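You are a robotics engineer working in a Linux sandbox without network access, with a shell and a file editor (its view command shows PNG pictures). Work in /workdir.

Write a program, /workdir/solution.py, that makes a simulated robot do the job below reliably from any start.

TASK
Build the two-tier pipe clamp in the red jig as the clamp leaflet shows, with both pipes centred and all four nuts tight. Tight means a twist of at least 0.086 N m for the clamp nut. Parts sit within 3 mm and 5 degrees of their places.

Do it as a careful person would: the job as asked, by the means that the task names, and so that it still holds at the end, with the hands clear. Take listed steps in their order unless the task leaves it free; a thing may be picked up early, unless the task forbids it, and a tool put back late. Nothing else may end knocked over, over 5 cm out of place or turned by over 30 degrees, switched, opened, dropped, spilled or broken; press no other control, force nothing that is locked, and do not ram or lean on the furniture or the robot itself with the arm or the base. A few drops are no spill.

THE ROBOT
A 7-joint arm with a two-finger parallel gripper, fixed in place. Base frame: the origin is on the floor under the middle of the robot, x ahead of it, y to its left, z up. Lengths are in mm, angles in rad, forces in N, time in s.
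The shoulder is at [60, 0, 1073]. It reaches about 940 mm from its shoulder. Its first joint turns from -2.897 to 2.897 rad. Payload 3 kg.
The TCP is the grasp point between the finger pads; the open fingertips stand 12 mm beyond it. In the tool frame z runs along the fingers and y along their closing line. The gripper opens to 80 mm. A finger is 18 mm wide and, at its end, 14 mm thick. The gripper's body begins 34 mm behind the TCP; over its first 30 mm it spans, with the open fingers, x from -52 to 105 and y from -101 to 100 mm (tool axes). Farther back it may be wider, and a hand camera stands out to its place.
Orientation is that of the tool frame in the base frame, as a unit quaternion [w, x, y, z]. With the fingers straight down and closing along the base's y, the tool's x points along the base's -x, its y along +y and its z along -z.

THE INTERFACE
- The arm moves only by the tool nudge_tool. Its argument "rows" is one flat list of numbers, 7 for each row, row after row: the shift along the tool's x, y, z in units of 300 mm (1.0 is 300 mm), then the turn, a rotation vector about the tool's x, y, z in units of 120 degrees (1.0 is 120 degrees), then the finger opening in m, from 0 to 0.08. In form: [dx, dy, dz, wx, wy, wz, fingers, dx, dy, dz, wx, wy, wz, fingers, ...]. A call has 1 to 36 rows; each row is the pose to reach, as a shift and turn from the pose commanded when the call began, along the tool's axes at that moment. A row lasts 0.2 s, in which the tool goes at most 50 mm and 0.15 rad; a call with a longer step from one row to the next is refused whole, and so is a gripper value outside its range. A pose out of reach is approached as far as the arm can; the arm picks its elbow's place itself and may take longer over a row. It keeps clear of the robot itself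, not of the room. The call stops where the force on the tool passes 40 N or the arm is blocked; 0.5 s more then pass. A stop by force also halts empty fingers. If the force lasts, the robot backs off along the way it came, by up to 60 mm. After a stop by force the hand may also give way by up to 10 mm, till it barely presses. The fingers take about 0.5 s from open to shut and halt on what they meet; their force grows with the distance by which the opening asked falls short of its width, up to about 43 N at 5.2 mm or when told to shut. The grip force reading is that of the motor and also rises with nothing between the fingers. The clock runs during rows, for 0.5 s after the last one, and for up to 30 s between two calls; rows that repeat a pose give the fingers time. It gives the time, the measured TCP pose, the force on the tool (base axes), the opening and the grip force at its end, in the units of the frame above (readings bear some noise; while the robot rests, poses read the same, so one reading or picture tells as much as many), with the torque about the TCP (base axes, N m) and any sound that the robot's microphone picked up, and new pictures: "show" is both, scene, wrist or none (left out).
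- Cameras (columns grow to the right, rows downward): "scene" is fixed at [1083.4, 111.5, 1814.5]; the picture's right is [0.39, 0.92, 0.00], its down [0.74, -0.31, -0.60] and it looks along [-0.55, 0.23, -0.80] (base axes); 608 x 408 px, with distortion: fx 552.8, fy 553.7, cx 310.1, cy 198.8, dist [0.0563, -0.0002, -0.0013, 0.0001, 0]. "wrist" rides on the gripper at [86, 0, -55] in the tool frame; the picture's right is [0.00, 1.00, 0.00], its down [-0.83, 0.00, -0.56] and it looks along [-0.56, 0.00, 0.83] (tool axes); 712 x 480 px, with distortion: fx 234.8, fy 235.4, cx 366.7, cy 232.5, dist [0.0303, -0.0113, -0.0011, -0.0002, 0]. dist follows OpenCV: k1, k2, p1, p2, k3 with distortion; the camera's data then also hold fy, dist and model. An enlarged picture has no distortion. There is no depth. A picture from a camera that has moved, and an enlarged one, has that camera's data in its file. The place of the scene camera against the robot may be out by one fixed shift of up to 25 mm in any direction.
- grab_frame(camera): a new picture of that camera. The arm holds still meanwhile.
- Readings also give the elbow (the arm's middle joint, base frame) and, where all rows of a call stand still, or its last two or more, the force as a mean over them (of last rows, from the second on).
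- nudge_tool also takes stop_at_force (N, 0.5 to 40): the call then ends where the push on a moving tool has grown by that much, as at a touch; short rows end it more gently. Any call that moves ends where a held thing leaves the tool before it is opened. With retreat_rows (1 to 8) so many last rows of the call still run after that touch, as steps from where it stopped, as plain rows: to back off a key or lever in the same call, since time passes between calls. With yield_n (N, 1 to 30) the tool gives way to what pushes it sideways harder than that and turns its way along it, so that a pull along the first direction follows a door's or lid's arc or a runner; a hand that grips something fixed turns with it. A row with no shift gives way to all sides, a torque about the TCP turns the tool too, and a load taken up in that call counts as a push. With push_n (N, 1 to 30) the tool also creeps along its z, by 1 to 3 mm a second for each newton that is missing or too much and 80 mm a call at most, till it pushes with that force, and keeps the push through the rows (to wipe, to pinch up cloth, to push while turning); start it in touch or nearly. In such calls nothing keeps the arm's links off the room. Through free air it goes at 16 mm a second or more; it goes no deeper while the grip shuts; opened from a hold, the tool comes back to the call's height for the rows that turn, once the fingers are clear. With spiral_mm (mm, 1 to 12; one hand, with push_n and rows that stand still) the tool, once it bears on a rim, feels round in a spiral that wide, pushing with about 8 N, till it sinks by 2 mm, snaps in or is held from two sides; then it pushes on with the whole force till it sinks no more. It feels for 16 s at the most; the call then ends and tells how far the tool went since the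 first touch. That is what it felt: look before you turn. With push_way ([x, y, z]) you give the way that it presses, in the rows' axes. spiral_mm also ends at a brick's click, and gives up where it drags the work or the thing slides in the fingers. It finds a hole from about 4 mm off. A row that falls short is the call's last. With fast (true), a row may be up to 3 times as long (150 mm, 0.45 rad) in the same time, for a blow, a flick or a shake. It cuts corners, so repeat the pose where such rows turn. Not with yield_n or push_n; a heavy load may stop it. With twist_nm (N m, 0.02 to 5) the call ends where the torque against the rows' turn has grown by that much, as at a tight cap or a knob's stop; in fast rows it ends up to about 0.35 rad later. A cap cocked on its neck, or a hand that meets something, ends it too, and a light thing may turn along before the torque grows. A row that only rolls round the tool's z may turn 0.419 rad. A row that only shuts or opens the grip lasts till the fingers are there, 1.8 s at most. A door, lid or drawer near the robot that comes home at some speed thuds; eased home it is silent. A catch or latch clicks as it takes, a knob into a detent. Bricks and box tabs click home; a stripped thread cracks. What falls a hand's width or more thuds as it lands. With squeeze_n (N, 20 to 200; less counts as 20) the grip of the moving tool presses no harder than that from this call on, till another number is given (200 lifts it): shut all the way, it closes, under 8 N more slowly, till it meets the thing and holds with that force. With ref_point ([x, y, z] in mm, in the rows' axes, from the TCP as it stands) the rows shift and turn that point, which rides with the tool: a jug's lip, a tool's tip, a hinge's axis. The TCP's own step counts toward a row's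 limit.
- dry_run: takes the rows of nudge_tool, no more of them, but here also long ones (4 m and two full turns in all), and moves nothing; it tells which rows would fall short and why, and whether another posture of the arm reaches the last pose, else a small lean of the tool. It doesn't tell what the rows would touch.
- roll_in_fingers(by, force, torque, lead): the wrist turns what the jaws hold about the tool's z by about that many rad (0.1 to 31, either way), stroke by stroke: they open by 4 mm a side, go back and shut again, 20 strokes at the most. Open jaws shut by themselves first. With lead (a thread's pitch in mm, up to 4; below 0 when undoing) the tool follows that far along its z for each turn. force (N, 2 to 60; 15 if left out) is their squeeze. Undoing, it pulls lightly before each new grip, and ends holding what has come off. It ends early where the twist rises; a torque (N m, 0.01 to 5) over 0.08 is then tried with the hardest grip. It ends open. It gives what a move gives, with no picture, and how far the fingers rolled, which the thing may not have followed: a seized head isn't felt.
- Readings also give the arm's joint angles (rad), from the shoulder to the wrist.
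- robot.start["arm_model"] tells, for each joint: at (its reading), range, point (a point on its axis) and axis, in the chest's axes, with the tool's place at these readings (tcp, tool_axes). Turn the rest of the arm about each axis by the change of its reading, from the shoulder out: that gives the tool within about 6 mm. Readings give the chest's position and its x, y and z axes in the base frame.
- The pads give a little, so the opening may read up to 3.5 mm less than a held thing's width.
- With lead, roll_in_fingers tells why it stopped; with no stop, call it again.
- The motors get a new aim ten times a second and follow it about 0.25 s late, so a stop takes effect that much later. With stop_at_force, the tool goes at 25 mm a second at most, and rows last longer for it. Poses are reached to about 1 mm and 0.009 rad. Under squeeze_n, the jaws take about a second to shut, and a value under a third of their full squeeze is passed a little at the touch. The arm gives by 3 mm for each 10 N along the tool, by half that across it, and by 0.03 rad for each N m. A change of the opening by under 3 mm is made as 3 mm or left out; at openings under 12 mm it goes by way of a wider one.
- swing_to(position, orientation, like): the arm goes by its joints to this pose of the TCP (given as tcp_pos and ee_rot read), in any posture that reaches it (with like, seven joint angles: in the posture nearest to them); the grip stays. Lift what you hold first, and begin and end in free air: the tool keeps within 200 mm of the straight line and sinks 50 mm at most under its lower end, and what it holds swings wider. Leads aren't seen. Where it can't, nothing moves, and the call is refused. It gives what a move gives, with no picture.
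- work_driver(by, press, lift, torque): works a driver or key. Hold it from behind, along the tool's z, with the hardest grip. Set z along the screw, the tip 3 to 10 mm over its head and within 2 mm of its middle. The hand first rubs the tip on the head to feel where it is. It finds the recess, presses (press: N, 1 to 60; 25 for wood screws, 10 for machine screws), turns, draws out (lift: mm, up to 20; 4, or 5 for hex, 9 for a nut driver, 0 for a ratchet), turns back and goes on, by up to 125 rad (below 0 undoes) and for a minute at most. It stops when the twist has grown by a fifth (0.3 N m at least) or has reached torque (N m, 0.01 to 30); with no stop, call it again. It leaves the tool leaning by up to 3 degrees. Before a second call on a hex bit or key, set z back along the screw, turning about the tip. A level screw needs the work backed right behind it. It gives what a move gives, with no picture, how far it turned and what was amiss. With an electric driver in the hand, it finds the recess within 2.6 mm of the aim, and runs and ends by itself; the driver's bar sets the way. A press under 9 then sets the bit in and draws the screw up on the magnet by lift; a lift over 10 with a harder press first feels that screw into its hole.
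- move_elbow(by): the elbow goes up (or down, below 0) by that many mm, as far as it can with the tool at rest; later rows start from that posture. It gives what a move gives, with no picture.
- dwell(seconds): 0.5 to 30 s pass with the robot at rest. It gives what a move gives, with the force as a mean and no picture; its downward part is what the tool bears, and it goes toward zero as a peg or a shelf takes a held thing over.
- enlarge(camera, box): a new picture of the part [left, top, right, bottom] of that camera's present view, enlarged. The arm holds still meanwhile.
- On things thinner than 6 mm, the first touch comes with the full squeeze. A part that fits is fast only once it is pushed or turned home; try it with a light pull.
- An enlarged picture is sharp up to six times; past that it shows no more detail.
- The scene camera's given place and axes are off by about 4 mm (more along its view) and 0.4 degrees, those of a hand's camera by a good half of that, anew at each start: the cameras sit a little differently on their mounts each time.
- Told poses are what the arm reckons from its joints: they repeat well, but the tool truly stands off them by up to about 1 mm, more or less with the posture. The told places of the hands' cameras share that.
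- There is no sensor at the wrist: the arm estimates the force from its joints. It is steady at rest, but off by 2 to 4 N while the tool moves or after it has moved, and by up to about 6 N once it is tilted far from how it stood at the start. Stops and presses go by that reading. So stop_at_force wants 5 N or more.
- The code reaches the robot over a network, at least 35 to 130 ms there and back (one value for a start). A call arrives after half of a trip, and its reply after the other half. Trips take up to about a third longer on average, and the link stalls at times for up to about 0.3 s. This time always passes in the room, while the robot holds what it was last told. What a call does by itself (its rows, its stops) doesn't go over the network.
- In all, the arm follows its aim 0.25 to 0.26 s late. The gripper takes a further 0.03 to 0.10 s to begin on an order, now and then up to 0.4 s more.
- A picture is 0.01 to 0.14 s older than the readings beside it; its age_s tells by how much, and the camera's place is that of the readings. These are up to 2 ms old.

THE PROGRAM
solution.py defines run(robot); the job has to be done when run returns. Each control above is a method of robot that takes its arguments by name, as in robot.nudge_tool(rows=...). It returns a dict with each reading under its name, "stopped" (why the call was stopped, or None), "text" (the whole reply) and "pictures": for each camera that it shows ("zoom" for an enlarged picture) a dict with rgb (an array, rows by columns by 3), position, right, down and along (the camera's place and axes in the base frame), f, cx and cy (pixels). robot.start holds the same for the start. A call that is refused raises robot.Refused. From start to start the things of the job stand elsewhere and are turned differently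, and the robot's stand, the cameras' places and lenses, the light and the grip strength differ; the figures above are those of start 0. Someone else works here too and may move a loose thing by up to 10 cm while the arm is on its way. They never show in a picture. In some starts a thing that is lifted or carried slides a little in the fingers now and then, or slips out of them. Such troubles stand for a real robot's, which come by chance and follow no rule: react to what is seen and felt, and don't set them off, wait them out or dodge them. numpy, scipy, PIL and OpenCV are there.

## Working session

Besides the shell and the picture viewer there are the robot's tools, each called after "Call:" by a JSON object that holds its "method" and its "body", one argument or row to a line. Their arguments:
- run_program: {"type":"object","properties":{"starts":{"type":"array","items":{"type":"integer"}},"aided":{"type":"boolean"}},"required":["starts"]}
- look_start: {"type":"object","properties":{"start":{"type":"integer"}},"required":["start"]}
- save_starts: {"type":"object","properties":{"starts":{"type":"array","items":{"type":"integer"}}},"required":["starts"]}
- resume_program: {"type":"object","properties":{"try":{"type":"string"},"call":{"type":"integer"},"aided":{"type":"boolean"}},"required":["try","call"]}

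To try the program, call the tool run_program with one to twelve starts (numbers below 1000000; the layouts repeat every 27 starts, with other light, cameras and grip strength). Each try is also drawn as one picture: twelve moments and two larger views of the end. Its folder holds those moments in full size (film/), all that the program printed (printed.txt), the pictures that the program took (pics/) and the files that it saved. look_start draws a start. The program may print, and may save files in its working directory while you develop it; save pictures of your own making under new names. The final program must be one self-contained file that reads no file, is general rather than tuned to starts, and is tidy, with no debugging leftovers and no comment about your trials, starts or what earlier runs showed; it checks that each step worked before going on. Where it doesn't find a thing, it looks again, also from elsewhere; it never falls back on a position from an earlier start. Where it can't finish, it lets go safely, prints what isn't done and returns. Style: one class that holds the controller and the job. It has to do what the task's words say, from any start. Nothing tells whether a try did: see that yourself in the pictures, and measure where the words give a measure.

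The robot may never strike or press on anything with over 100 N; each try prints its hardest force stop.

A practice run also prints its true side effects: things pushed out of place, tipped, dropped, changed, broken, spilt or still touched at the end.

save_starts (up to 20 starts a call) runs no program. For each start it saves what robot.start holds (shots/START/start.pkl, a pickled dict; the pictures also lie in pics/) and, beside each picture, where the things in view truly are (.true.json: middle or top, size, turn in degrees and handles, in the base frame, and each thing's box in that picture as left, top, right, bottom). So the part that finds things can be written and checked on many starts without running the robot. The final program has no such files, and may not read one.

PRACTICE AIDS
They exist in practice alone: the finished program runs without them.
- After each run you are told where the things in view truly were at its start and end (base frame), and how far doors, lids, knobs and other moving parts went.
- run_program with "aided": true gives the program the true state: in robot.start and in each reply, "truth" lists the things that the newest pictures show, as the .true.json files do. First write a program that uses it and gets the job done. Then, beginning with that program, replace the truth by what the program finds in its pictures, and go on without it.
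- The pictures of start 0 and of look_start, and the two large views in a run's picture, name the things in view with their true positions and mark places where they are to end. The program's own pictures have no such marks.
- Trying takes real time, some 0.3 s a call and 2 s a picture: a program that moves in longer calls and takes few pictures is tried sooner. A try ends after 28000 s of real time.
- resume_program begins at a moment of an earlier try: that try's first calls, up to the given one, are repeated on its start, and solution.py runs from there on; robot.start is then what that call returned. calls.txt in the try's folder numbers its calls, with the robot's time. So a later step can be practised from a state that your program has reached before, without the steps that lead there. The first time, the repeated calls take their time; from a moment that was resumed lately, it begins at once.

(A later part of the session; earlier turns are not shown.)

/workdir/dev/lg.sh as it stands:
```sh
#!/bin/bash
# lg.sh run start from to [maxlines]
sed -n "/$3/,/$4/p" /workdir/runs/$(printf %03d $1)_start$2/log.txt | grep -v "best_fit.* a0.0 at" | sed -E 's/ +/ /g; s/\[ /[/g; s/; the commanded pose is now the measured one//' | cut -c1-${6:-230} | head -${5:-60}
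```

Call:
{"method": "run_program", "body": {
  "starts": [111,112,113,114,115,116,117,118]
}}

```text
start 111: the program ran to its end; ended at 1569 s after 786 calls; force stops 0; side effects: none; picture: runs/025_start111/film.png
truly, at the start (base frame, mm): red clamp jig middle [250.0, 650.0, 760.0], turned 6.0 degrees; stud plate middle [239.0, 760.0, 807.0], turned 6.0 degrees; green half shell middle [126.0, 537.0, 759.0], turned 6.0 degrees; green half shell middle [-55.0, 759.0, 759.0], turned -116.0 degrees; thick steel pipe middle [261.0, 536.0, 761.0], turned -85.0 degrees; green half shell middle [6.0, 516.0, 759.0], turned 6.0 degrees; green half shell middle [116.0, 632.0, 759.0], turned 6.0 degrees; gold spacer plate middle [395.0, 554.0, 759.0], turned 6.0 degrees; gold spacer plate middle [454.0, 560.0, 759.0], turned 6.0 degrees; black half shell middle [-10.0, 664.0, 757.0], turned 145.0 degrees; black half shell middle [-95.0, 470.0, 748.0], turned 8.0 degrees; thin steel pipe middle [428.0, 778.0, 758.0], turned 96.0 degrees; black half shell middle [106.0, 737.0, 757.0], turned 6.0 degrees; black half shell middle [46.0, 731.0, 757.0], turned 6.0 degrees; silver cover plate middle [385.0, 653.0, 760.0], turned 6.0 degrees; silver cover plate middle [445.0, 659.0, 760.0], turned 6.0 degrees
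truly, at the end (base frame, mm): red clamp jig middle [250.0, 651.0, 760.0], turned 5.0 degrees; stud plate middle [250.0, 650.0, 815.0], turned 5.0 degrees; green half shell middle [299.0, 654.0, 782.0], turned 5.0 degrees; green half shell middle [199.0, 646.0, 782.0], turned -175.0 degrees; thick steel pipe middle [249.0, 650.0, 792.0], turned 94.0 degrees; green half shell middle [200.0, 646.0, 802.0], turned 5.0 degrees; green half shell middle [299.0, 654.0, 802.0], turned 5.0 degrees; gold spacer plate middle [300.0, 655.0, 814.0], turned 5.0 degrees; gold spacer plate middle [200.0, 647.0, 814.0], turned 5.0 degrees; black half shell middle [299.0, 655.0, 824.0], turned 5.0 degrees; black half shell middle [199.0, 646.0, 824.0], turned 5.0 degrees; thin steel pipe middle [251.0, 651.0, 831.0], turned -85.0 degrees; black half shell middle [299.0, 655.0, 840.0], turned 5.0 degrees; black half shell middle [200.0, 646.0, 840.0], turned 5.0 degrees; silver cover plate middle [300.0, 654.0, 851.0], turned 5.0 degrees; silver cover plate middle [201.0, 645.0, 851.0], turned 5.0 degrees
['3slide', '10slide', '10drop', '15jam', '16drop']
built 19 real 6007 ['10:slip', '10:staged', '15:the nut did not run down its stud', '16:slip', '16:staged', '17:staged', '17:gone', '18:staged']

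start 112: the program ran to its end; ended at 1495 s after 733 calls; force stops 0; side effects: none; picture: runs/025_start112/film.png
truly, at the start (base frame, mm): red clamp jig middle [203.0, 594.0, 760.0], turned 6.0 degrees; stud plate middle [192.0, 704.0, 807.0], turned 6.0 degrees; green half shell middle [80.0, 471.0, 759.0], turned 6.0 degrees; green half shell middle [20.0, 465.0, 759.0], turned 6.0 degrees; thick steel pipe middle [215.0, 480.0, 761.0], turned -85.0 degrees; green half shell middle [-39.0, 459.0, 759.0], turned 6.0 degrees; green half shell middle [69.0, 575.0, 759.0], turned 6.0 degrees; gold spacer plate middle [349.0, 499.0, 759.0], turned 6.0 degrees; gold spacer plate middle [408.0, 505.0, 759.0], turned 6.0 degrees; black half shell middle [-146.0, 504.0, 748.0], turned -15.0 degrees; black half shell middle [-131.0, 409.0, 748.0], turned -99.0 degrees; thin steel pipe middle [381.0, 724.0, 758.0], turned 96.0 degrees; black half shell middle [58.0, 680.0, 757.0], turned 6.0 degrees; black half shell middle [-1.0, 674.0, 757.0], turned 6.0 degrees; silver cover plate middle [338.0, 599.0, 760.0], turned 6.0 degrees; silver cover plate middle [398.0, 605.0, 760.0], turned 6.0 degrees
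truly, at the end (base frame, mm): red clamp jig middle [204.0, 594.0, 760.0], turned 6.0 degrees; stud plate middle [203.0, 594.0, 815.0], turned 5.0 degrees; green half shell middle [254.0, 598.0, 782.0], turned 5.0 degrees; green half shell middle [154.0, 589.0, 782.0], turned 5.0 degrees; thick steel pipe middle [202.0, 593.0, 791.0], turned 95.0 degrees; green half shell middle [154.0, 589.0, 802.0], turned 5.0 degrees; green half shell middle [254.0, 598.0, 802.0], turned 5.0 degrees; gold spacer plate middle [254.0, 598.0, 814.0], turned 5.0 degrees; gold spacer plate middle [154.0, 589.0, 814.0], turned 5.0 degrees; black half shell middle [253.0, 598.0, 824.0], turned -175.0 degrees; black half shell middle [153.0, 589.0, 824.0], turned -175.0 degrees; thin steel pipe middle [204.0, 594.0, 831.0], turned 95.0 degrees; black half shell middle [253.0, 598.0, 840.0], turned 6.0 degrees; black half shell middle [154.0, 589.0, 840.0], turned 5.0 degrees; silver cover plate middle [253.0, 598.0, 851.0], turned 6.0 degrees; silver cover plate middle [154.0, 589.0, 851.0], turned 5.0 degrees
['3slide', '3drop', '10slide', '15jam', '16drop']
built 19 real 6490 ['3:slip', '10:staged', '15:the nut did not run down its stud', '16:slip', '17:staged', '18:staged']

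start 113: the program ran to its end; ended at 1462 s after 670 calls; force stops 0; side effects: none; picture: runs/025_start113/film.png
truly, at the start (base frame, mm): red clamp jig middle [237.0, 441.0, 760.0], turned -1.0 degrees; stud plate middle [239.0, 551.0, 807.0], turned -1.0 degrees; green half shell middle [101.0, 333.0, 759.0], turned -1.0 degrees; green half shell middle [-112.0, 392.0, 750.0], turned -15.0 degrees; thick steel pipe middle [236.0, 326.0, 761.0], turned -91.0 degrees; green half shell middle [-19.0, 335.0, 759.0], turned -1.0 degrees; green half shell middle [102.0, 438.0, 759.0], turned -1.0 degrees; gold spacer plate middle [371.0, 329.0, 759.0], turned -1.0 degrees; gold spacer plate middle [431.0, 329.0, 759.0], turned -1.0 degrees; black half shell middle [55.0, 348.0, 757.0], turned 5.0 degrees; black half shell middle [-93.0, 308.0, 752.0], turned -70.0 degrees; thin steel pipe middle [429.0, 549.0, 758.0], turned 89.0 degrees; black half shell middle [104.0, 543.0, 757.0], turned -1.0 degrees; black half shell middle [44.0, 544.0, 757.0], turned -1.0 degrees; silver cover plate middle [372.0, 429.0, 760.0], turned -1.0 degrees; silver cover plate middle [432.0, 428.0, 760.0], turned -1.0 degrees
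truly, at the end (base frame, mm): red clamp jig middle [238.0, 441.0, 760.0], turned -1.0 degrees; stud plate middle [237.0, 440.0, 815.0], turned -1.0 degrees; green half shell middle [186.0, 442.0, 782.0], turned -1.0 degrees; green half shell middle [287.0, 440.0, 782.0], turned 179.0 degrees; thick steel pipe middle [237.0, 441.0, 791.0], turned 89.0 degrees; green half shell middle [287.0, 440.0, 802.0], turned -2.0 degrees; green half shell middle [187.0, 441.0, 802.0], turned -1.0 degrees; gold spacer plate middle [187.0, 441.0, 814.0], turned 0.0 degrees; gold spacer plate middle [287.0, 439.0, 814.0], turned -1.0 degrees; black half shell middle [188.0, 441.0, 824.0], turned -1.0 degrees; black half shell middle [287.0, 440.0, 824.0], turned -1.0 degrees; thin steel pipe middle [238.0, 440.0, 831.0], turned 89.0 degrees; black half shell middle [187.0, 441.0, 840.0], turned -1.0 degrees; black half shell middle [287.0, 440.0, 840.0], turned -1.0 degrees; silver cover plate middle [187.0, 441.0, 851.0], turned -1.0 degrees; silver cover plate middle [287.0, 439.0, 851.0], turned -1.0 degrees
['3slide', '10slide', '15jam']
built 19 real 6172 ['15:the nut did not run down its stud', '15:staged']

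start 114: the program ran to its end; ended at 1500 s after 792 calls; force stops 0; side effects: none; picture: runs/025_start114/film.png
truly, at the start (base frame, mm): red clamp jig middle [450.0, 528.0, 760.0], turned -43.0 degrees; stud plate middle [525.0, 608.0, 807.0], turned -43.0 degrees; green half shell middle [222.0, 504.0, 755.0], turned 47.0 degrees; green half shell middle [262.0, 663.0, 759.0], turned 82.0 degrees; thick steel pipe middle [371.0, 444.0, 761.0], turned -134.0 degrees; green half shell middle [189.0, 622.0, 759.0], turned -43.0 degrees; green half shell middle [348.0, 616.0, 759.0], turned -43.0 degrees; gold spacer plate middle [473.0, 355.0, 759.0], turned -43.0 degrees; gold spacer plate middle [517.0, 314.0, 759.0], turned -43.0 degrees; black half shell middle [166.0, 737.0, 748.0], turned 106.0 degrees; black half shell middle [296.0, 781.0, 757.0], turned 86.0 degrees; thin steel pipe middle [664.0, 478.0, 758.0], turned 47.0 degrees; black half shell middle [420.0, 693.0, 757.0], turned -43.0 degrees; black half shell middle [376.0, 734.0, 757.0], turned -43.0 degrees; silver cover plate middle [542.0, 428.0, 760.0], turned -43.0 degrees; silver cover plate middle [585.0, 387.0, 760.0], turned -43.0 degrees
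truly, at the end (base frame, mm): red clamp jig middle [450.0, 527.0, 760.0], turned -43.0 degrees; stud plate middle [450.0, 526.0, 815.0], turned -43.0 degrees; green half shell middle [414.0, 560.0, 782.0], turned -43.0 degrees; green half shell middle [487.0, 492.0, 782.0], turned 137.0 degrees; thick steel pipe middle [450.0, 526.0, 791.0], turned 47.0 degrees; green half shell middle [487.0, 492.0, 802.0], turned -43.0 degrees; green half shell middle [413.0, 560.0, 802.0], turned -43.0 degrees; gold spacer plate middle [413.0, 560.0, 814.0], turned -43.0 degrees; gold spacer plate middle [487.0, 491.0, 814.0], turned -43.0 degrees; black half shell middle [486.0, 492.0, 824.0], turned -43.0 degrees; black half shell middle [413.0, 560.0, 824.0], turned 137.0 degrees; thin steel pipe middle [450.0, 526.0, 831.0], turned -133.0 degrees; black half shell middle [414.0, 560.0, 840.0], turned -43.0 degrees; black half shell middle [487.0, 492.0, 840.0], turned -43.0 degrees; silver cover plate middle [487.0, 493.0, 851.0], turned -43.0 degrees; silver cover plate middle [414.0, 560.0, 851.0], turned -42.0 degrees
['3slide', '10slide', '15jam', '16drop']
built 19 real 6117 ['9:slip', '13:slip', '13:staged', '15:the nut did not run down its stud', '16:slip', '17:staged']

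start 115: the program ran to its end; ended at 1097 s after 629 calls; force stops 0; side effects: none; picture: runs/025_start115/film.png
truly, at the start (base frame, mm): red clamp jig middle [201.0, 488.0, 760.0], turned 6.0 degrees; stud plate middle [190.0, 597.0, 807.0], turned 6.0 degrees; green half shell middle [76.0, 337.0, 759.0], turned -84.0 degrees; thick steel pipe middle [213.0, 373.0, 761.0], turned -85.0 degrees; green half shell middle [-41.0, 352.0, 759.0], turned 6.0 degrees; green half shell middle [67.0, 469.0, 759.0], turned 6.0 degrees; gold spacer plate middle [347.0, 392.0, 759.0], turned 6.0 degrees; gold spacer plate middle [407.0, 398.0, 759.0], turned 6.0 degrees; black half shell middle [-66.0, 551.0, 757.0], turned -140.0 degrees; black half shell middle [-99.0, 451.0, 755.0], turned -94.0 degrees; thin steel pipe middle [379.0, 617.0, 758.0], turned 96.0 degrees; black half shell middle [57.0, 573.0, 757.0], turned 6.0 degrees; black half shell middle [-3.0, 567.0, 757.0], turned 6.0 degrees; silver cover plate middle [337.0, 492.0, 760.0], turned 6.0 degrees; silver cover plate middle [396.0, 498.0, 760.0], turned 6.0 degrees; clamp nut middle [570.0, 522.0, 744.0], turned 177.0 degrees
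truly, at the end (base frame, mm): red clamp jig middle [202.0, 488.0, 760.0], turned 6.0 degrees; stud plate middle [202.0, 488.0, 815.0], turned 5.0 degrees; green half shell middle [251.0, 492.0, 782.0], turned -175.0 degrees; green half shell middle [152.0, 482.0, 782.0], turned 5.0 degrees; thick steel pipe middle [202.0, 487.0, 791.0], turned -85.0 degrees; green half shell middle [152.0, 482.0, 802.0], turned 5.0 degrees; green half shell middle [252.0, 492.0, 802.0], turned 6.0 degrees; gold spacer plate middle [251.0, 492.0, 814.0], turned 6.0 degrees; gold spacer plate middle [152.0, 483.0, 814.0], turned 6.0 degrees; black half shell middle [252.0, 492.0, 824.0], turned -175.0 degrees; black half shell middle [153.0, 483.0, 824.0], turned 5.0 degrees; thin steel pipe middle [202.0, 488.0, 831.0], turned 95.0 degrees; black half shell middle [252.0, 492.0, 840.0], turned 4.0 degrees; black half shell middle [152.0, 483.0, 840.0], turned 5.0 degrees; silver cover plate middle [252.0, 492.0, 851.0], turned 5.0 degrees; silver cover plate middle [153.0, 484.0, 851.0], turned 5.0 degrees
['3slide', '10slide', '15stage']
built 19 real 4010 ['3:staged', '15:staged']

start 116: the program ran to its end; ended at 1474 s after 730 calls; force stops 0; side effects: none; picture: runs/025_start116/film.png
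truly, at the start (base frame, mm): red clamp jig middle [238.0, 542.0, 760.0], turned 176.0 degrees; stud plate middle [212.0, 657.0, 807.0], turned 6.0 degrees; green half shell middle [104.0, 403.0, 759.0], turned -129.0 degrees; green half shell middle [29.0, 399.0, 759.0], turned -176.0 degrees; thick steel pipe middle [237.0, 433.0, 761.0], turned -84.0 degrees; green half shell middle [-17.0, 410.0, 759.0], turned 6.0 degrees; green half shell middle [90.0, 528.0, 759.0], turned 6.0 degrees; gold spacer plate middle [370.0, 453.0, 759.0], turned 6.0 degrees; gold spacer plate middle [430.0, 459.0, 759.0], turned 6.0 degrees; black half shell middle [-73.0, 654.0, 757.0], turned 77.0 degrees; black half shell middle [18.0, 527.0, 757.0], turned 143.0 degrees; thin steel pipe middle [401.0, 678.0, 758.0], turned 96.0 degrees; black half shell middle [79.0, 632.0, 757.0], turned 6.0 degrees; black half shell middle [19.0, 626.0, 757.0], turned 6.0 degrees; silver cover plate middle [359.0, 552.0, 760.0], turned 6.0 degrees; silver cover plate middle [419.0, 559.0, 760.0], turned 6.0 degrees
truly, at the end (base frame, mm): red clamp jig middle [239.0, 542.0, 760.0], turned 175.0 degrees; stud plate middle [239.0, 542.0, 815.0], turned -5.0 degrees; green half shell middle [188.0, 546.0, 782.0], turned 175.0 degrees; green half shell middle [288.0, 538.0, 782.0], turned 175.0 degrees; thick steel pipe middle [239.0, 542.0, 791.0], turned 85.0 degrees; green half shell middle [289.0, 537.0, 802.0], turned -4.0 degrees; green half shell middle [190.0, 546.0, 802.0], turned -5.0 degrees; gold spacer plate middle [189.0, 546.0, 814.0], turned -5.0 degrees; gold spacer plate middle [289.0, 537.0, 814.0], turned -5.0 degrees; black half shell middle [288.0, 537.0, 824.0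], turned -5.0 degrees; black half shell middle [190.0, 545.0, 824.0], turned 175.0 degrees; thin steel pipe middle [239.0, 541.0, 831.0], turned -95.0 degrees; black half shell middle [189.0, 546.0, 840.0], turned -5.0 degrees; black half shell middle [288.0, 537.0, 840.0], turned -5.0 degrees; silver cover plate middle [189.0, 545.0, 851.0], turned -6.0 degrees; silver cover plate middle [288.0, 538.0, 851.0], turned -5.0 degrees
['3slide', '10slide', '15jam']
built 19 real 6400 ['15:the nut did not run down its stud', '16:staged', '17:staged', '18:staged', '18:staged']

start 117: the program ran to its end; ended at 1479 s after 843 calls; force stops 0; side effects: none; picture: runs/025_start117/film.png
truly, at the start (base frame, mm): red clamp jig middle [185.0, 471.0, 760.0], turned 6.0 degrees; stud plate middle [173.0, 581.0, 807.0], turned 6.0 degrees; green half shell middle [124.0, 295.0, 756.0], turned 98.0 degrees; green half shell middle [-126.0, 335.0, 750.0], turned -150.0 degrees; thick steel pipe middle [198.0, 357.0, 761.0], turned -84.0 degrees; green half shell middle [-56.0, 334.0, 759.0], turned 6.0 degrees; green half shell middle [52.0, 452.0, 759.0], turned 6.0 degrees; gold spacer plate middle [331.0, 377.0, 759.0], turned 6.0 degrees; gold spacer plate middle [391.0, 383.0, 759.0], turned 6.0 degrees; black half shell middle [9.0, 353.0, 757.0], turned 155.0 degrees; black half shell middle [-134.0, 474.0, 753.0], turned 119.0 degrees; thin steel pipe middle [362.0, 601.0, 758.0], turned 96.0 degrees; black half shell middle [40.0, 556.0, 757.0], turned 6.0 degrees; black half shell middle [-19.0, 550.0, 757.0], turned 6.0 degrees; silver cover plate middle [321.0, 476.0, 760.0], turned 6.0 degrees; silver cover plate middle [380.0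, 483.0, 760.0], turned 6.0 degrees
truly, at the end (base frame, mm): red clamp jig middle [186.0, 471.0, 760.0], turned 6.0 degrees; stud plate middle [186.0, 470.0, 815.0], turned 6.0 degrees; green half shell middle [236.0, 476.0, 782.0], turned 6.0 degrees; green half shell middle [137.0, 465.0, 782.0], turned 6.0 degrees; thick steel pipe middle [186.0, 470.0, 791.0], turned 96.0 degrees; green half shell middle [137.0, 466.0, 802.0], turned 6.0 degrees; green half shell middle [236.0, 476.0, 802.0], turned 6.0 degrees; gold spacer plate middle [236.0, 476.0, 814.0], turned 6.0 degrees; gold spacer plate middle [137.0, 466.0, 814.0], turned 6.0 degrees; black half shell middle [236.0, 477.0, 824.0], turned 6.0 degrees; black half shell middle [136.0, 466.0, 824.0], turned -174.0 degrees; thin steel pipe middle [186.0, 471.0, 831.0], turned 96.0 degrees; black half shell middle [236.0, 477.0, 840.0], turned 6.0 degrees; black half shell middle [137.0, 466.0, 840.0], turned 7.0 degrees; silver cover plate middle [236.0, 475.0, 851.0], turned 5.0 degrees; silver cover plate middle [137.0, 465.0, 851.0], turned 6.0 degrees
['3slide', '10slide', '15jam', '16drop']
built 19 real 5703 ['2:the arm fell short', '2:the arm cannot reach the green half shell', '15:the nut did not run down its stud', '16:slip', '17:staged', '18:staged', '18:staged']

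start 118: the program ran to its end; ended at 1204 s after 702 calls; force stops 0; side effects: none; picture: runs/025_start118/film.png
truly, at the start (base frame, mm): red clamp jig middle [331.0, 527.0, 760.0], turned -41.0 degrees; stud plate middle [404.0, 610.0, 807.0], turned -41.0 degrees; green half shell middle [157.0, 533.0, 759.0], turned -41.0 degrees; green half shell middle [139.0, 587.0, 759.0], turned 149.0 degrees; thick steel pipe middle [256.0, 440.0, 761.0], turned -132.0 degrees; green half shell middle [67.0, 612.0, 759.0], turned -41.0 degrees; green half shell middle [226.0, 612.0, 759.0], turned -41.0 degrees; gold spacer plate middle [361.0, 355.0, 759.0], turned -41.0 degrees; gold spacer plate middle [406.0, 316.0, 759.0], turned -41.0 degrees; black half shell middle [177.0, 805.0, 754.0], turned 132.0 degrees; black half shell middle [2.0, 681.0, 748.0], turned 139.0 degrees; thin steel pipe middle [547.0, 485.0, 758.0], turned 49.0 degrees; black half shell middle [295.0, 691.0, 757.0], turned -41.0 degrees; black half shell middle [250.0, 730.0, 757.0], turned -41.0 degrees; silver cover plate middle [427.0, 430.0, 760.0], turned -41.0 degrees; silver cover plate middle [472.0, 391.0, 760.0], turned -41.0 degrees
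truly, at the end (base frame, mm): red clamp jig middle [332.0, 526.0, 760.0], turned -41.0 degrees; stud plate middle [332.0, 526.0, 815.0], turned -41.0 degrees; green half shell middle [295.0, 559.0, 782.0], turned -41.0 degrees; green half shell middle [370.0, 493.0, 782.0], turned 139.0 degrees; thick steel pipe middle [333.0, 525.0, 791.0], turned 49.0 degrees; green half shell middle [370.0, 493.0, 802.0], turned -41.0 degrees; green half shell middle [294.0, 559.0, 802.0], turned -41.0 degrees; gold spacer plate middle [295.0, 559.0, 814.0], turned -41.0 degrees; gold spacer plate middle [370.0, 493.0, 814.0], turned -42.0 degrees; black half shell middle [295.0, 559.0, 824.0], turned -41.0 degrees; black half shell middle [369.0, 493.0, 824.0], turned 139.0 degrees; thin steel pipe middle [333.0, 525.0, 831.0], turned 49.0 degrees; black half shell middle [295.0, 559.0, 840.0], turned -42.0 degrees; black half shell middle [370.0, 492.0, 840.0], turned -41.0 degrees; silver cover plate middle [294.0, 558.0, 851.0], turned -41.0 degrees; silver cover plate middle [370.0, 492.0, 851.0], turned -42.0 degrees
['3slide', '3drop', '10slide', '15stage', '16drop']
built 19 real 4242 ['3:slip', '3:the thick pipe did not go in', '15:staged', '16:slip']
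```

```bash
cd /workdir; for s in 111 112 113 114 115 116 117 118; do echo -n "$s: "; awk '/ slide /{printf "[slide %.1f] ",$3} /fit th.* pipe/{p=1;m=$6} /DONE/{p=0} /seating/&&p{printf "%s(%s) ",substr($3,1,5),m}' runs/025_start$s/log.txt; echo; done; grep -h -A1 "before dwell" runs/025_start*/log.txt | sed -E 's/ +/ /g; s/\[ /[/g' | cut -c1-130 | head -30; dev/lg.sh 25 117 "DONE 2 " "DONE 3 " 60 200 | grep -v DRY | head -40
```

```text
111: -0.18(m0.24) [slide -6.5] 6.233(m0.79) -0.14(m0.77) [slide 7.4] -0.08(m0.49) 
112: -0.38(m0.71) [slide 10.2] -1.38(m0.72) 0.191(m0.74) [slide -15.5] 0.594(m0.44) 
113: -0.74(m0.21) [slide -10.8] -10.1(m0.72) 0.507(m0.65) [slide -8.4] -8.48(m0.49) -0.43(m0.52) 
114: -0.12(m0.63) [slide -15.3] 14.24(m0.79) 1.135(m0.78) -0.63(m0.79) [slide 17.0] -15.7(m0.56) -1.27(m0.60) 0.316(m0.71) 
115: -0.41(m0.86) [slide -13.4] -0.20(m0.66) [slide 12.9] -13.1(m0.52) 0.107(m0.54) 
116: -0.40(m0.88) [slide -7.5] -7.76(m0.78) -0.65(m0.82) [slide -6.7] -7.26(m0.58) -0.80(m0.64) 
117: -0.12(m0.75) [slide 10.0] -10.5(m0.67) -0.86(m0.70) [slide 15.6] -15.7(m0.44) 0.111(m0.51) 
118: -0.58(m0.11) [slide 14.4] -0.93(m0.74) -0.90(m0.74) [slide 5.9] -6.12(m0.54) -0.20(m0.49) 
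 932.5 before dwell [488.3, 658.2, 779.1]
 932.5 call dwell {'seconds': 0.8} -> t 933.9 tcp [487.9, 657.2, 777.5] F [-1.5, 0.7, 3.0] T [-0.17, -0.19, 0.02] gap 27.4 q7 -0.3
--
 280.5 before dwell [54.1, 348.4, 785.1]
 280.5 call dwell {'seconds': 0.8} -> t 281.9 tcp [54.3, 348.4, 784.8] F [-0.9, 1.0, 0.4] T [-0.15, -0.14, -0.05] gap 79.6 q7 -1.3
--
 307.2 before dwell [-92.2, 306.8, 811.8]
 307.2 call dwell {'seconds': 0.8} -> t 308.5 tcp [-92.2, 306.7, 811.8] F [0.1, -1.2, 1.0] T [0.13, 0.02, -0.01] gap 80.0 q7 -2.17
--
 310.1 before dwell [-93.4, 305.0, 783.7]
 310.1 call dwell {'seconds': 0.8} -> t 311.5 tcp [-93.1, 305.0, 784.2] F [0.9, 0.8, 0.9] T [-0.11, 0.09, -0.1] gap 80.0 q7 -2.075
 312.3 before dwell [-92.2, 305.3, 781.9]
 312.3 call dwell {'seconds': 0.8} -> t 313.7 tcp [-92.0, 305.4, 782.0] F [0.5, 0.2, 0.6] T [-0.07, 0.0, -0.13] gap 80.0 q7 -2.072
 314.4 before dwell [-92.7, 305.7, 782.0]
 314.4 call dwell {'seconds': 0.8} -> t 315.8 tcp [-92.8, 305.8, 781.8] F [-0.1, 0.1, 1.0] T [0.04, -0.06, -0.13] gap 80.0 q7 -2.0
 316.5 before dwell [-92.4, 304.8, 782.0]
 316.5 call dwell {'seconds': 0.8} -> t 317.9 tcp [-92.1, 305.1, 782.0] F [0.5, 0.2, -0.2] T [-0.04, 0.02, -0.06] gap 80.0 q7 -2.0
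 319.2 before dwell [-92.6, 305.5, 763.6]
 319.2 call dwell {'seconds': 0.8} -> t 320.6 tcp [-92.7, 305.6, 763.7] F [-0.3, 0.4, 0.3] T [-0.02, -0.07, -0.08] gap 80.0 q7 -2.
--
 322.5 before dwell [-92.7, 305.5, 763.7]
 322.5 call dwell {'seconds': 0.8} -> t 323.8 tcp [-92.7, 305.6, 763.7] F [-0.3, 0.4, 0.6] T [-0.04, -0.09, -0.08] gap 69.2 q7 -2.
 325.2 before dwell [-91.6, 305.4, 907.1]
 325.2 call dwell {'seconds': 0.8} -> t 326.5 tcp [-91.5, 305.6, 907.4] F [-1.4, -0.1, -0.2] T [-0.09, -0.19, -0.1] gap 69.2 q7 -2
--
 170.4 before dwell [389.7, 424.7, 766.5]
 170.4 call dwell {'seconds': 0.8} -> t 171.8 tcp [390.1, 424.6, 766.4] F [-6.4, 1.1, 4.2] T [0.0, -0.92, 0.27] gap 35.5 q7 -1.737
--
 149.2 before dwell [213.1, 372.3, 900.5]
 149.2 call dwell {'seconds': 2} -> t 152.6 tcp [212.5, 372.8, 900.5] F [3.7, -3.1, -4.0] T [0.24, 0.39, 0.1] gap 24.2 q7 -1.321
 123.8 DONE 2 green half shell cpu 1.5 real 284
 123.8 grasp green half shell [-322.3 -101.1 5.3] y24.2 t0.0 grip [-6. -0. 6.] y180.0 t180.0 w 70 awk 0.6 strain 0.2 lean 0.00 cost 2.3 wt -2.3 cpu 0.1
 125.3 grasp green half shell [-322.3 -101.1 5.3] y24.2 t0.0 grip [6. 0. 6.] y-0.0 t180.0 w 70 awk 0.6 strain 0.0 lean 0.00 cost 2.8 wt 0.8 cpu 0.1
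 126.4 grasp green half shell [-322.3 -101.1 5.3] y24.2 t0.0 grip [-3.3 0. 7.8] y180.0 t157.1 w 70 awk 2.9 strain 0.2 lean 0.40 cost 4.8 wt -2.3 cpu 0.3
 127.7 grasp green half shell [-322.3 -101.1 5.3] y24.2 t0.0 grip [24. -0. 6.] y-90.0 t180.0 w 30 awk 3.2 strain 0.0 lean 0.00 cost 4.9 wt -0.8 cpu 0.3
 128.9 grasp green half shell [-322.3 -101.1 5.3] y24.2 t0.0 grip [-4.2 0. 9.5] y180.0 t168.5 w 70 awk 2.3 strain 1.6 lean 0.20 cost 5.3 wt -2.3 cpu 0.3
 130.6 grasp green half shell [-322.3 -101.1 5.3] y24.2 t0.0 grip [1.7 0. 8.3] y-0.0 t168.5 w 70 awk 1.7 strain 1.2 lean 0.20 cost 5.4 wt 0.8 cpu 0.3
 140.9 before dwell [-118.3, 339.0, 864.8]
 140.9 call dwell {'seconds': 0.8} -> t 142.3 tcp [-118.3, 339.1, 864.8] F [0.3, -2.0, -0.2] T [0.26, 0.04, -0.08] gap 80.0 q7 -2.023
 142.3 SETBACK RuntimeError('the arm fell short')
 143.3 grasp green half shell [-322.3 -101.1 5.3] y24.2 t0.0 grip [4.2 0. 9.5] y-0.0 t168.5 w 70 awk 2.3 strain 1.3 lean 0.20 cost 5.0 wt 0.8 cpu 0.3
 144.3 grasp green half shell [-322.3 -101.1 5.3] y24.2 t0.0 grip [-24. 0. 6.] y90.0 t180.0 w 30 awk 3.2 strain 0.4 lean 0.00 cost 5.4 wt 2.4 cpu 0.3
 145.7 grasp green half shell [-322.3 -101.1 5.3] y24.2 t0.0 grip [-5.9 0. 8.7] y-0.0 t145.6 w 70 awk 4.8 strain 0.0 lean 0.60 cost 6.4 wt 0.8 cpu 0.5
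 147.5 grasp green half shell [-322.3 -101.1 5.3] y24.2 t0.0 grip [-1.7 0. 8.3] y180.0 t168.5 w 70 awk 1.7 strain 2.8 lean 0.20 cost 7.1 wt -2.3 cpu 0.6
 149.3 grasp green half shell [-322.3 -101.1 5.3] y24.2 t0.0 grip [15.4 -0. 5.5] y-90.0 t168.5 w 30 awk 4.4 strain 1.0 lean 0.20 cost 7.5 wt -0.8 cpu 0.8
 151.2 grasp green half shell [-322.3 -101.1 5.3] y24.2 t0.0 grip [4.1 0. 9.7] y180.0 t157.1 w 70 awk 3.4 strain 1.4 lean 0.40 cost 7.5 wt -2.3 cpu 0.6
```

```bash
cd /workdir && dev/lg.sh 25 118 "DONE 3 " "DONE 4 " 60 200; dev/lg.sh 25 113 "INJECT jam" "DONE 16 " 60 200 | grep -v TEXT | head -32
```

```text
 142.3 DONE 3 green half shell cpu 1.7 real 289
 147.3 area v59 [50.1 0. -0. ]
 147.3 v60 settle thick pipe m0.35 d [-2.9 5.7 21.6] a9.7 at [275.8 438.9 825. ] y139.0 t0.0
 147.3 v60 best_fit thick pipe m0.26 d [0.9 1.3 3. ] a0.2 at [265.3 407. 768.9] y138.9 t0.0
 147.3 v61 settle thick pipe m0.45 d [-0.2 -8.4 -16.4] a3.0 at [381.4 398.4 803.6] y47.8 t3.0
 147.3 v61 best_fit thick pipe m0.07 d [0.3 -0.4 -0.5] a0.1 at [390.5 385.7 758.6] y48.2 t0.0
 147.3 v62 settle thick pipe m0.36 d [2.8 -8.8 -14. ] a0.7 at [418.5 365.7 806.6] y49.6 t0.0
 147.3 v62 best_fit thick pipe m0.17 d [0.2 -0.7 -0.2] a0.3 at [435.2 346.2 758. ] y47.6 t0.0
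 152.0 area v63 [-0. -105. -0.]
 152.0 v64 settle thick pipe m0.54 d [0.3 0.3 2.1] a0.1 at [255.3 440.4 760.2] y138.8 t0.0
 152.0 v64 best_fit thick pipe m0.54 d [0.2 0.1 -1.3] a0.1 at [255.3 440.4 760.2] y138.8 t0.0
 152.0 grasp thick pipe [-0.4 -115.6 15.7] y180.0 t0.0 grip [-12. 0. 6.] y180.0 t180.0 w 25.0 awk 0.6 strain 0.0 lean 0.00 cost 2.9 wt 0.5 cpu 0.2
 157.7 v65 settle thick pipe m0.47 d [0.2 0.2 0.5] a0.0 at [255.4 440.7 760.7] y138.8 t0.0
 157.7 grasp thick pipe [-0.5 -115.3 16.2] y179.9 t0.0 grip [-12. 0. 6.] y180.0 t180.0 w 25.0 awk 0.6 strain 0.0 lean 0.00 cost 1.7 wt 0.5 cpu 0.1
 157.7 INJECT slide
 157.7 slide 14.386298258964558
 163.4 felt short 0.0 F [0.7, -0.7, 1.9]
 165.8 taken gap 24.3 q [0.3 0.1 0.8 2.4 -0.2 0.6 -1.1]
 165.8 INJECT drop
 170.2 felt short 0.0 F [-0.1, 0.1, -1.6]
 173.3 SETBACK RuntimeError('left the tool')
 179.9 area v66 [2.4 -111.3 -0. ]
 179.9 v67 settle thick pipe m0.54 d [0. 0.1 2. ] a0.0 at [258.4 435.6 760.5] y138.9 t0.0
 179.9 grasp thick pipe [5.1 -117.1 16. ] y180.0 t0.0 grip [-12. 0. 6.] y180.0 t180.0 w 25.0 awk 0.6 strain 0.0 lean 0.00 cost 4.4 wt 0.5 cpu 0.4
 186.1 v68 settle thick pipe m0.54 d [0.4 0.4 0.4] a0.0 at [258.9 436. 761. ] y138.9 t0.0
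 186.1 grasp thick pipe [5.2 -116.5 16.5] y180.0 t0.0 grip [-12. 0. 6.] y180.0 t180.0 w 25.0 awk 0.6 strain 0.0 lean 0.00 cost 5.7 wt 0.5 cpu 0.9
 190.3 felt short 0.0 F [-0.1, -0.2, 0.6]
 192.8 taken gap 24.5 q [0.2 0.1 0.9 2.5 -0.2 0.6 -1.2]
 192.8 v69 fit thick pipe m0.71 d [0.5 -0.3 -0.2] a0.2 at [-11.6 -0.3 5.9] y-179.9 t179.9
 194.9 v70 fit thick pipe m0.78 d [0. 0.6 -0.3] a0.1 at [-12.1 0.3 5.6] y-180.0 t180.0
 194.9 v71 fit stud plate m0.70 d [0.1 -0. 0. ] a0.0 at [331.5 527. 815.1] y139.1 t0.0
 199.3 call nudge_tool {'stop_at_force': 8.0} -> stopped in row 4: the force on the tool changed by as much as was aske t 200.9 tcp [341.4, 519.8, 801.3] F [-0.7, -1.4, -1.4] T [-0.01, -0.11, -0.06] g
 200.9 felt short 3.5 F [-0.7, -1.4, -1.4]
 200.9 SETBACK RuntimeError('the thick pipe did not go in')
 203.7 v72 fit thick pipe m0.77 d [-0.1 -0.4 -0.4] a0.6 at [-12.2 -0.1 5.2] y180.0 t179.4
 203.7 v73 fit stud plate m0.72 d [0.2 0. -0.2] a0.0 at [331.7 527. 814.9] y139.1 t0.0
 208.8 felt short 0.0 F [0.2, -2.1, -1.0]
 208.8 lowered [-0.6 -0.3 0.1] y0.0 t0.1 fall 0.0 F [0.2, -2.1, -1.0]
 214.0 v74 fit stud plate m0.69 d [-0.6 -1.2 -0.1] a0.1 at [331. 525.8 814.8] y139.1 t0.0
 214.0 v75 best_fit thick pipe m0.74 d [-17.8 14.7 -0.9] a0.3 at [331.4 524.8 790.9] y139.4 t0.0
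 214.0 seating -0.9355622054439967
 219.8 felt short 0.0 F [0.5, -0.5, 0.9]
 228.9 v76 fit stud plate m0.71 d [-0. 0.3 0.1] a0.0 at [331. 526.2 814.9] y139.2 t0.0
 228.9 v77 best_fit thick pipe m0.74 d [-17.2 15.4 -1.1] a0.1 at [332. 525.9 790.8] y139.3 t0.0
 228.9 seating -0.906438096467566
 228.9 DONE 4 thick pipe cpu 10.6 real 416
 484.2 INJECT jam
 484.2 call roll_in_fingers {'by': 15.707963267948966, 'lead': np.float64(1.5), 'torque': 0.18} -> t 533.5 tcp [186.8, 419.1, 872.9] F [-0.5, 1.3, 0.5] T [-0.04, -0.15, -0.11] gap 26.4 q7 0.846
 533.5 v148 best_fit nut m0.59 d [0.3 -0.1 0.4] a0.7 at [186.4 418.7 862.6] y-121.0 t0.4
 534.5 call roll_in_fingers {'by': 15.707963267948966, 'lead': np.float64(1.5), 'torque': 0.18} -> the twist at the wrist rose to the torque asked for t 599.5 tcp [186.8, 419.6, 869.3] F [0.8, 1.6, 2.
 599.5 v149 best_fit nut m0.72 d [-0.7 -0.1 0.4] a0.5 at [186.7 419.4 859. ] y0.3 t0.1
 600.4 call roll_in_fingers {'by': 15.707963267948966, 'lead': np.float64(1.5), 'torque': 0.18} -> the twist at the wrist rose to the torque asked for t 611.5 tcp [186.6, 419.7, 869.3] F [0.7, 0.3, 1.
 611.5 v150 best_fit nut m0.73 d [-0.3 0. 0.1] a1.0 at [187. 419.5 858.7] y-0.8 t0.2
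 612.4 call roll_in_fingers {'by': 15.707963267948966, 'lead': np.float64(1.5), 'torque': 0.18} -> the twist at the wrist rose to the torque asked for t 634.4 tcp [186.9, 419.8, 869.3] F [1.2, -0.4, 1
 634.4 v151 best_fit nut m0.79 d [0. 0.3 0.3] a1.1 at [187. 419.5 858.9] y-62.1 t0.1
 634.4 call roll_in_fingers {'by': -15.707963267948966, 'lead': np.float64(-1.5), 'torque': 0.36} -> t 697.0 tcp [186.7, 419.3, 874.7] F [1.7, 0.2, 0.7] T [-0.13, 0.15, -0.12] gap 26.4 q7 -3.11
 697.0 call roll_in_fingers {'by': -15.707963267948966, 'lead': np.float64(-1.5), 'torque': 0.36} -> it has come off its thread and is still held t 765.0 tcp [186.4, 418.7, 883.7] F [0.6, -0.6, -0.6] 
 765.0 SETBACK RuntimeError('the nut did not run down its stud')
 767.9 v152 fit nut m0.74 d [-0.6 -0.1 2.2] a0.7 at [0.2 -0.2 12.9] y-30.1 t178.8
 767.9 v153 fit stud plate m0.58 d [-1. -0.9 0.2] a0.1 at [236.6 441. 815.2] y179.2 t0.1
 767.9 v153 best_fit stud plate m0.59 d [0. 0. 0.] a0.1 at [236.6 441. 815.2] y179.2 t0.1
 767.9 set down [-182. -56. 9.5] y90.0 t0.0 cpu 0.0
 772.5 felt short 0.2 F [-0.5, 1.1, 0.0]
 773.3 SETBACK RuntimeError('the nut could not be fitted as it was held')
 775.3 grasp nut [-181.7 -56.3 8.5] y90.3 t0.0 grip [0. 0. 10.5] y-30.0 t180.0 w 17 awk 1.1 strain 0.0 lean 0.00 cost 2.2 wt 1.8 cpu 0.1
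 778.1 v154 settle nut m0.84 d [0.5 0.6 0.6] a0.1 at [54.2 389.4 753.6] y89.4 t0.0
 778.1 grasp nut [-181.5 -56.1 8.5] y90.2 t0.0 grip [0. 0. 10.5] y-30.0 t180.0 w 17 awk 1.1 strain 0.0 lean 0.00 cost 2.2 wt 1.8 cpu 0.1
 781.3 felt short 0.4 F [0.2, 1.0, 1.9]
 783.9 taken gap 15.9 q [-0.6 0.2 2.1 2.7 -0.4 0.6 -2.3]
 783.9 v155 fit nut m0.69 d [0.4 0.1 -0.8] a0.5 at [0.5 0.1 9.8] y-30.4 t179.3
 785.8 v156 fit nut m0.79 d [-0.2 -0.4 0.3] a0.2 at [0.3 -0.3 10.2] y-30.3 t179.3
 785.8 v157 fit stud plate m0.64 d [0.2 0.1 -0.2] a0.1 at [236.8 441. 814.9] y179.2 t0.1
 785.8 v157 best_fit stud plate m0.65 d [0. 0. 0.] a0.1 at [236.8 441.1 814.9] y179.2 t0.1
 789.4 call nudge_tool {'stop_at_force': 6.0} -> stopped in row 2: the force on the tool changed by as much as was aske t 790.6 tcp [186.6, 419.2, 876.5] F [1.5, 2.3, -2.4] T [-0.1, 0.05, -0.08] gap 1
 790.6 felt short 1.4 F [1.5, 2.3, -2.4]
 790.6 lowered [-0.2 -0.3 7.4] y-119.9 t0.1 fall 0 F [1.5, 2.3, -2.4]
 790.6 call roll_in_fingers {'by': 15.707963267948966, 'lead': np.float64(1.5), 'torque': 0.18} -> t 849.1 tcp [187.0, 419.2, 874.9] F [-1.1, 0.6, 0.2] T [-0.13, -0.09, -0.03] gap 26.4 q7 -1.496
 849.1 v158 best_fit nut m0.91 d [-0.3 -0.2 -0.3] a0.1 at [187. 419.1 864.4] y-12.2 t0.1
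```

View /workdir/runs/025_start117/film.png

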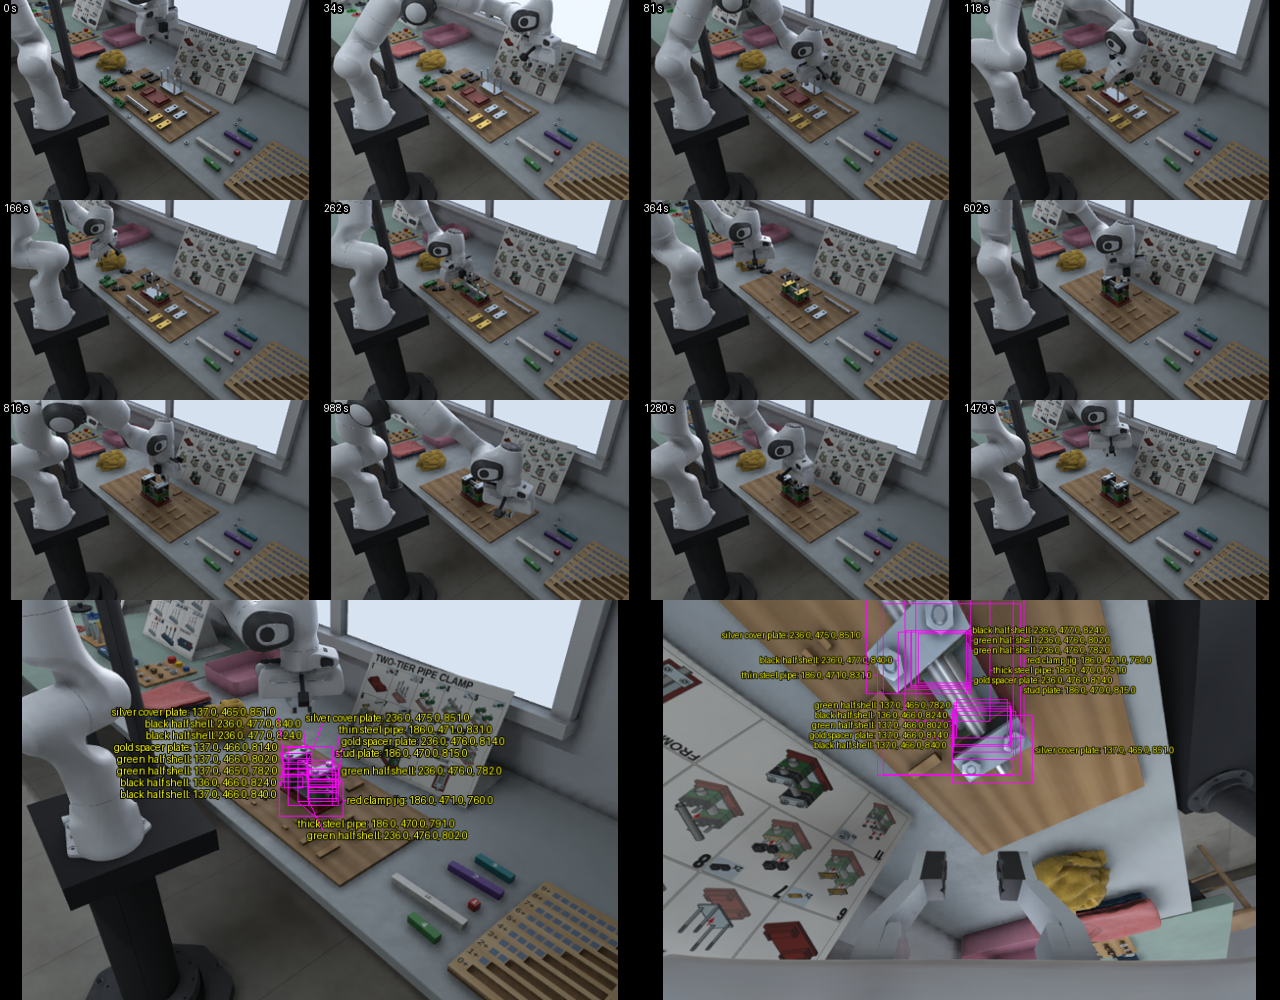

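```bash
cd /workdir && dev/lg.sh 25 117 "DONE 2 " "DONE 3 " 400 260 | grep DRY | sed -E 's/^ ?[0-9.]+ //; s/[0-9]+/N/g' | sort | uniq -c | sort -rn | head -8;  dev/lg.sh 25 117 "DONE 2 " "DONE 3 " 400 260 | grep DRY | sed -n '1,6p;25,30p'; dev/lg.sh 25 117 "cannot reach" "DONE 3 " 400 200 | grep -v DRY | head -20; for r in runs/02[1345]_start*; do n=$(grep -c DRY $r/log.txt); echo -n "$(basename $r):$n "; done
```

```text
     20 DRY would fall short: row N (row N: the arm would meet the robot's body; short by N.N mm and N.N rad; another posture of the arm reaches the last pose)
      4 DRY would fall short: row N, N, N, N, N, N, N, N, N (row N: the arm would meet the robot's body; short by N.N mm and N.N rad; another posture of the arm reaches the last pose)
      3 DRY would fall short: row N, N, N, N, N, N, N, N, N, N, N, N, N, N, N, N, N, N, N (row N: the arm would meet the robot's body; short by N.N mm and N.N rad; another posture of the arm reaches t
      3 DRY would fall short: row N, N, N, N, N, N, N, N, N, N, N, N, N (row N: the arm would meet the robot's body; short by N.N mm and N.N rad; another posture of the arm reaches the last pose)
      2 DRY would fall short: row N, N, N, N, N, N, N, N, N, N, N, N, N, N, N, N, N, N, N, N, N (row N: the arm would meet the robot's body; short by N.N mm and N.N rad; another posture of the arm r
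      2 DRY would fall short: row N, N, N, N, N, N, N, N, N, N, N, N, N, N, N, N, N, N, N, N (row N: the arm would meet the robot's body; short by N.N mm and N.N rad; another posture of the arm reach
      2 DRY would fall short: row N, N, N, N, N, N, N, N, N, N, N, N, N, N, N, N, N, N, N (row N: the arm would meet the robot's body; short by N.N mm and N.N rad; another posture of the arm reaches 
      2 DRY would fall short: row N, N, N, N, N, N, N, N, N, N, N, N, N, N, N, N, N, N (row N: the arm would meet the robot's body; short by N.N mm and N.N rad; another posture of the arm reaches the l
 125.3 DRY would fall short: row 9, 15, 16, 17, 18 (row 9: the arm would meet the robot's body; short by 39.0 mm and 0.07 rad; no clear posture reaches the last pose from here; it does with the tool turned by [-
 125.3 DRY would fall short: row 14, 20, 21, 22, 23 (row 14: the arm would meet the robot's body; short by 32.0 mm and 0.087 rad; no clear posture reaches the last pose from here; it does with the tool turned by
 125.3 DRY would fall short: row 20, 21, 22, 23 (row 20: the arm would meet the robot's body; short by 30.0 mm and 0.0 rad; no clear posture reaches the last pose from here; it does with the tool turned by [-0.2
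 125.3 DRY would fall short: row 15, 16, 21, 22, 23, 24 (row 15: the arm would meet the robot's body; short by 35.0 mm and 0.087 rad; no clear posture reaches the last pose from here; it does with the tool turne
 126.4 DRY would fall short: row 25 (row 25: the arm would meet the robot's body; short by 7.0 mm and 0.07 rad; another posture of the arm reaches the last pose)
 126.4 DRY would fall short: row 15 (row 15: the arm would meet the robot's body; short by 49.0 mm and 0.105 rad; another posture of the arm reaches the last pose)
 144.3 DRY would fall short: row 1, 2, 3, 4, 5, 6, 7, 8, 9, 10, 11, 12, 13 (row 1: the arm would meet the robot's body; short by 23.0 mm and 0.052 rad; another posture of the arm reaches the last pose)
 144.3 DRY would fall short: row 18, 19, 20, 21, 22, 23, 24, 25, 26, 27, 28 (row 18: the arm would meet the robot's body; short by 22.0 mm and 0.052 rad; another posture of the arm reaches the last pose)
 145.7 DRY would fall short: row 3, 4, 5, 6, 7, 8, 9, 10, 11, 12, 13, 14, 15, 16, 17, 18, 19, 20 (row 3: the arm would meet the robot's body; short by 2.0 mm and 0.087 rad; another posture of the arm reaches the
 145.7 DRY would fall short: row 3, 4, 5, 6, 7, 8, 9, 10, 11, 12, 13, 14, 15, 16, 17, 18, 19, 20, 21 (row 3: the arm would meet the robot's body; short by 0.0 mm and 0.122 rad; another posture of the arm reaches
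 145.7 DRY would fall short: row 4, 5, 6, 7, 8, 9, 10, 11, 12, 13, 14, 15, 16, 17, 18, 19, 20, 21 (row 4: the arm would meet the robot's body; short by 0.0 mm and 0.192 rad; another posture of the arm reaches th
 145.7 DRY would fall short: row 14, 15, 16, 17, 18 (row 14: the arm would meet the robot's body; short by 43.0 mm and 0.087 rad; another posture of the arm reaches the last pose)
 165.3 SETBACK RuntimeError('the arm cannot reach the green half shell')
 166.5 grasp green half shell [-322.3 -101.1 5.3] y24.2 t0.0 grip [26.2 0. 0.3] y-90.0 t157.1 w 30 awk 6.6 strain 1.1 lean 0.40 cost 10.0 wt -0.8 cpu 1.0
 168.2 grasp green half shell [-322.3 -101.1 5.3] y24.2 t0.0 grip [6.8 -0. 14.9] y-90.0 t145.6 w 30 awk 7.0 strain 1.1 lean 0.60 cost 10.4 wt -0.8 cpu 3.5
 172.8 grasp green half shell [-322.3 -101.1 5.3] y24.2 t0.0 grip [-17.4 0. -0.2] y90.0 t144.4 w 30 awk 7.6 strain 1.5 lean 0.62 cost 11.0 wt 2.4 cpu 3.7
 177.6 grasp green half shell [-322.3 -101.1 5.3] y24.2 t0.0 grip [4.1 0. 9.7] y-0.0 t157.1 w 70 awk 3.4 strain 0.0 lean 0.40 cost 11.1 wt 0.8 cpu 3.7
 184.0 v60 settle green half shell m0.83 d [-0.1 -0. -0.2] a0.0 at [-126.5 334.5 750.5] y30.5 t0.0
 184.0 grasp green half shell [-322.4 -101.1 5.1] y24.2 t0.0 grip [-1.4 0. 12. ] y-0.0 t157.1 w 70 awk 4.0 strain 0.0 lean 0.40 cost 11.0 wt 0.8 cpu 3.3
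 192.8 felt short 0.0 F [0.9, -1.3, 2.5]
 195.5 taken gap 69.2 q [2.2 -0.1 -0.3 2.7 0.6 0.7 -2.2]
 195.5 v61 fit green half shell m0.61 d [0.1 -0.1 -0.1] a0.6 at [-1.1 -0.1 12.2] y0.1 t157.2
 195.5 v61 best_fit green half shell m0.61 d [0. 0. -0.] a0.1 at [-1.1 -0.1 12.2] y0.2 t157.2
 202.9 v62 fit green half shell m0.66 d [0.2 0. 0.3] a0.5 at [-0.9 -0.1 12.5] y-0.1 t156.8
 202.9 v62 best_fit green half shell m0.66 d [-0. 0. 0.] a0.1 at [-0.9 -0.1 12.5] y-0.2 t156.8
 202.9 v63 fit stud plate m0.57 d [0.4 0.4 0.2] a0.1 at [185.9 471.4 815.4] y6.0 t0.0
 210.1 felt short 0.0 F [0.2, -1.7, 1.0]
 210.1 lowered [0.2 -0.8 33.9] y-179.7 t0.3 fall 34.0 F [0.2, -1.7, 1.0]
 212.0 v64 fit stud plate m0.62 d [0.1 -0.2 -0.3] a0.1 at [186.1 471.2 815.1] y6.1 t0.1
 212.0 v65 fit green half shell m0.83 d [-0.4 -0.5 0. ] a1.6 at [135.9 465.4 782.2] y4.5 t0.5
 212.0 seating -0.4549016199334317
 212.0 DONE 3 green half shell cpu 30.2 real 425
021_start106:4 021_start84:16 021_start85:4 021_start86:0 021_start89:0 021_start90:8 021_start92:4 021_start93:8 021_start95:4 021_start96:16 021_start97:0 021_start99:16 023_start100:0 023_start101:0 023_start102:0 023_start103:0 023_start104:0 023_start105:0 023_start107:0 023_start84:0 023_start94:0 023_start98:0 024_start100:43 024_start101:0 024_start102:0 024_start108:0 024_start109:0 024_start110:4 024_start94:0 024_start98:0 025_start111:0 025_start112:0 025_start113:0 025_start114:0 025_start115:0 025_start116:0 025_start117:82 025_start118:0 
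```

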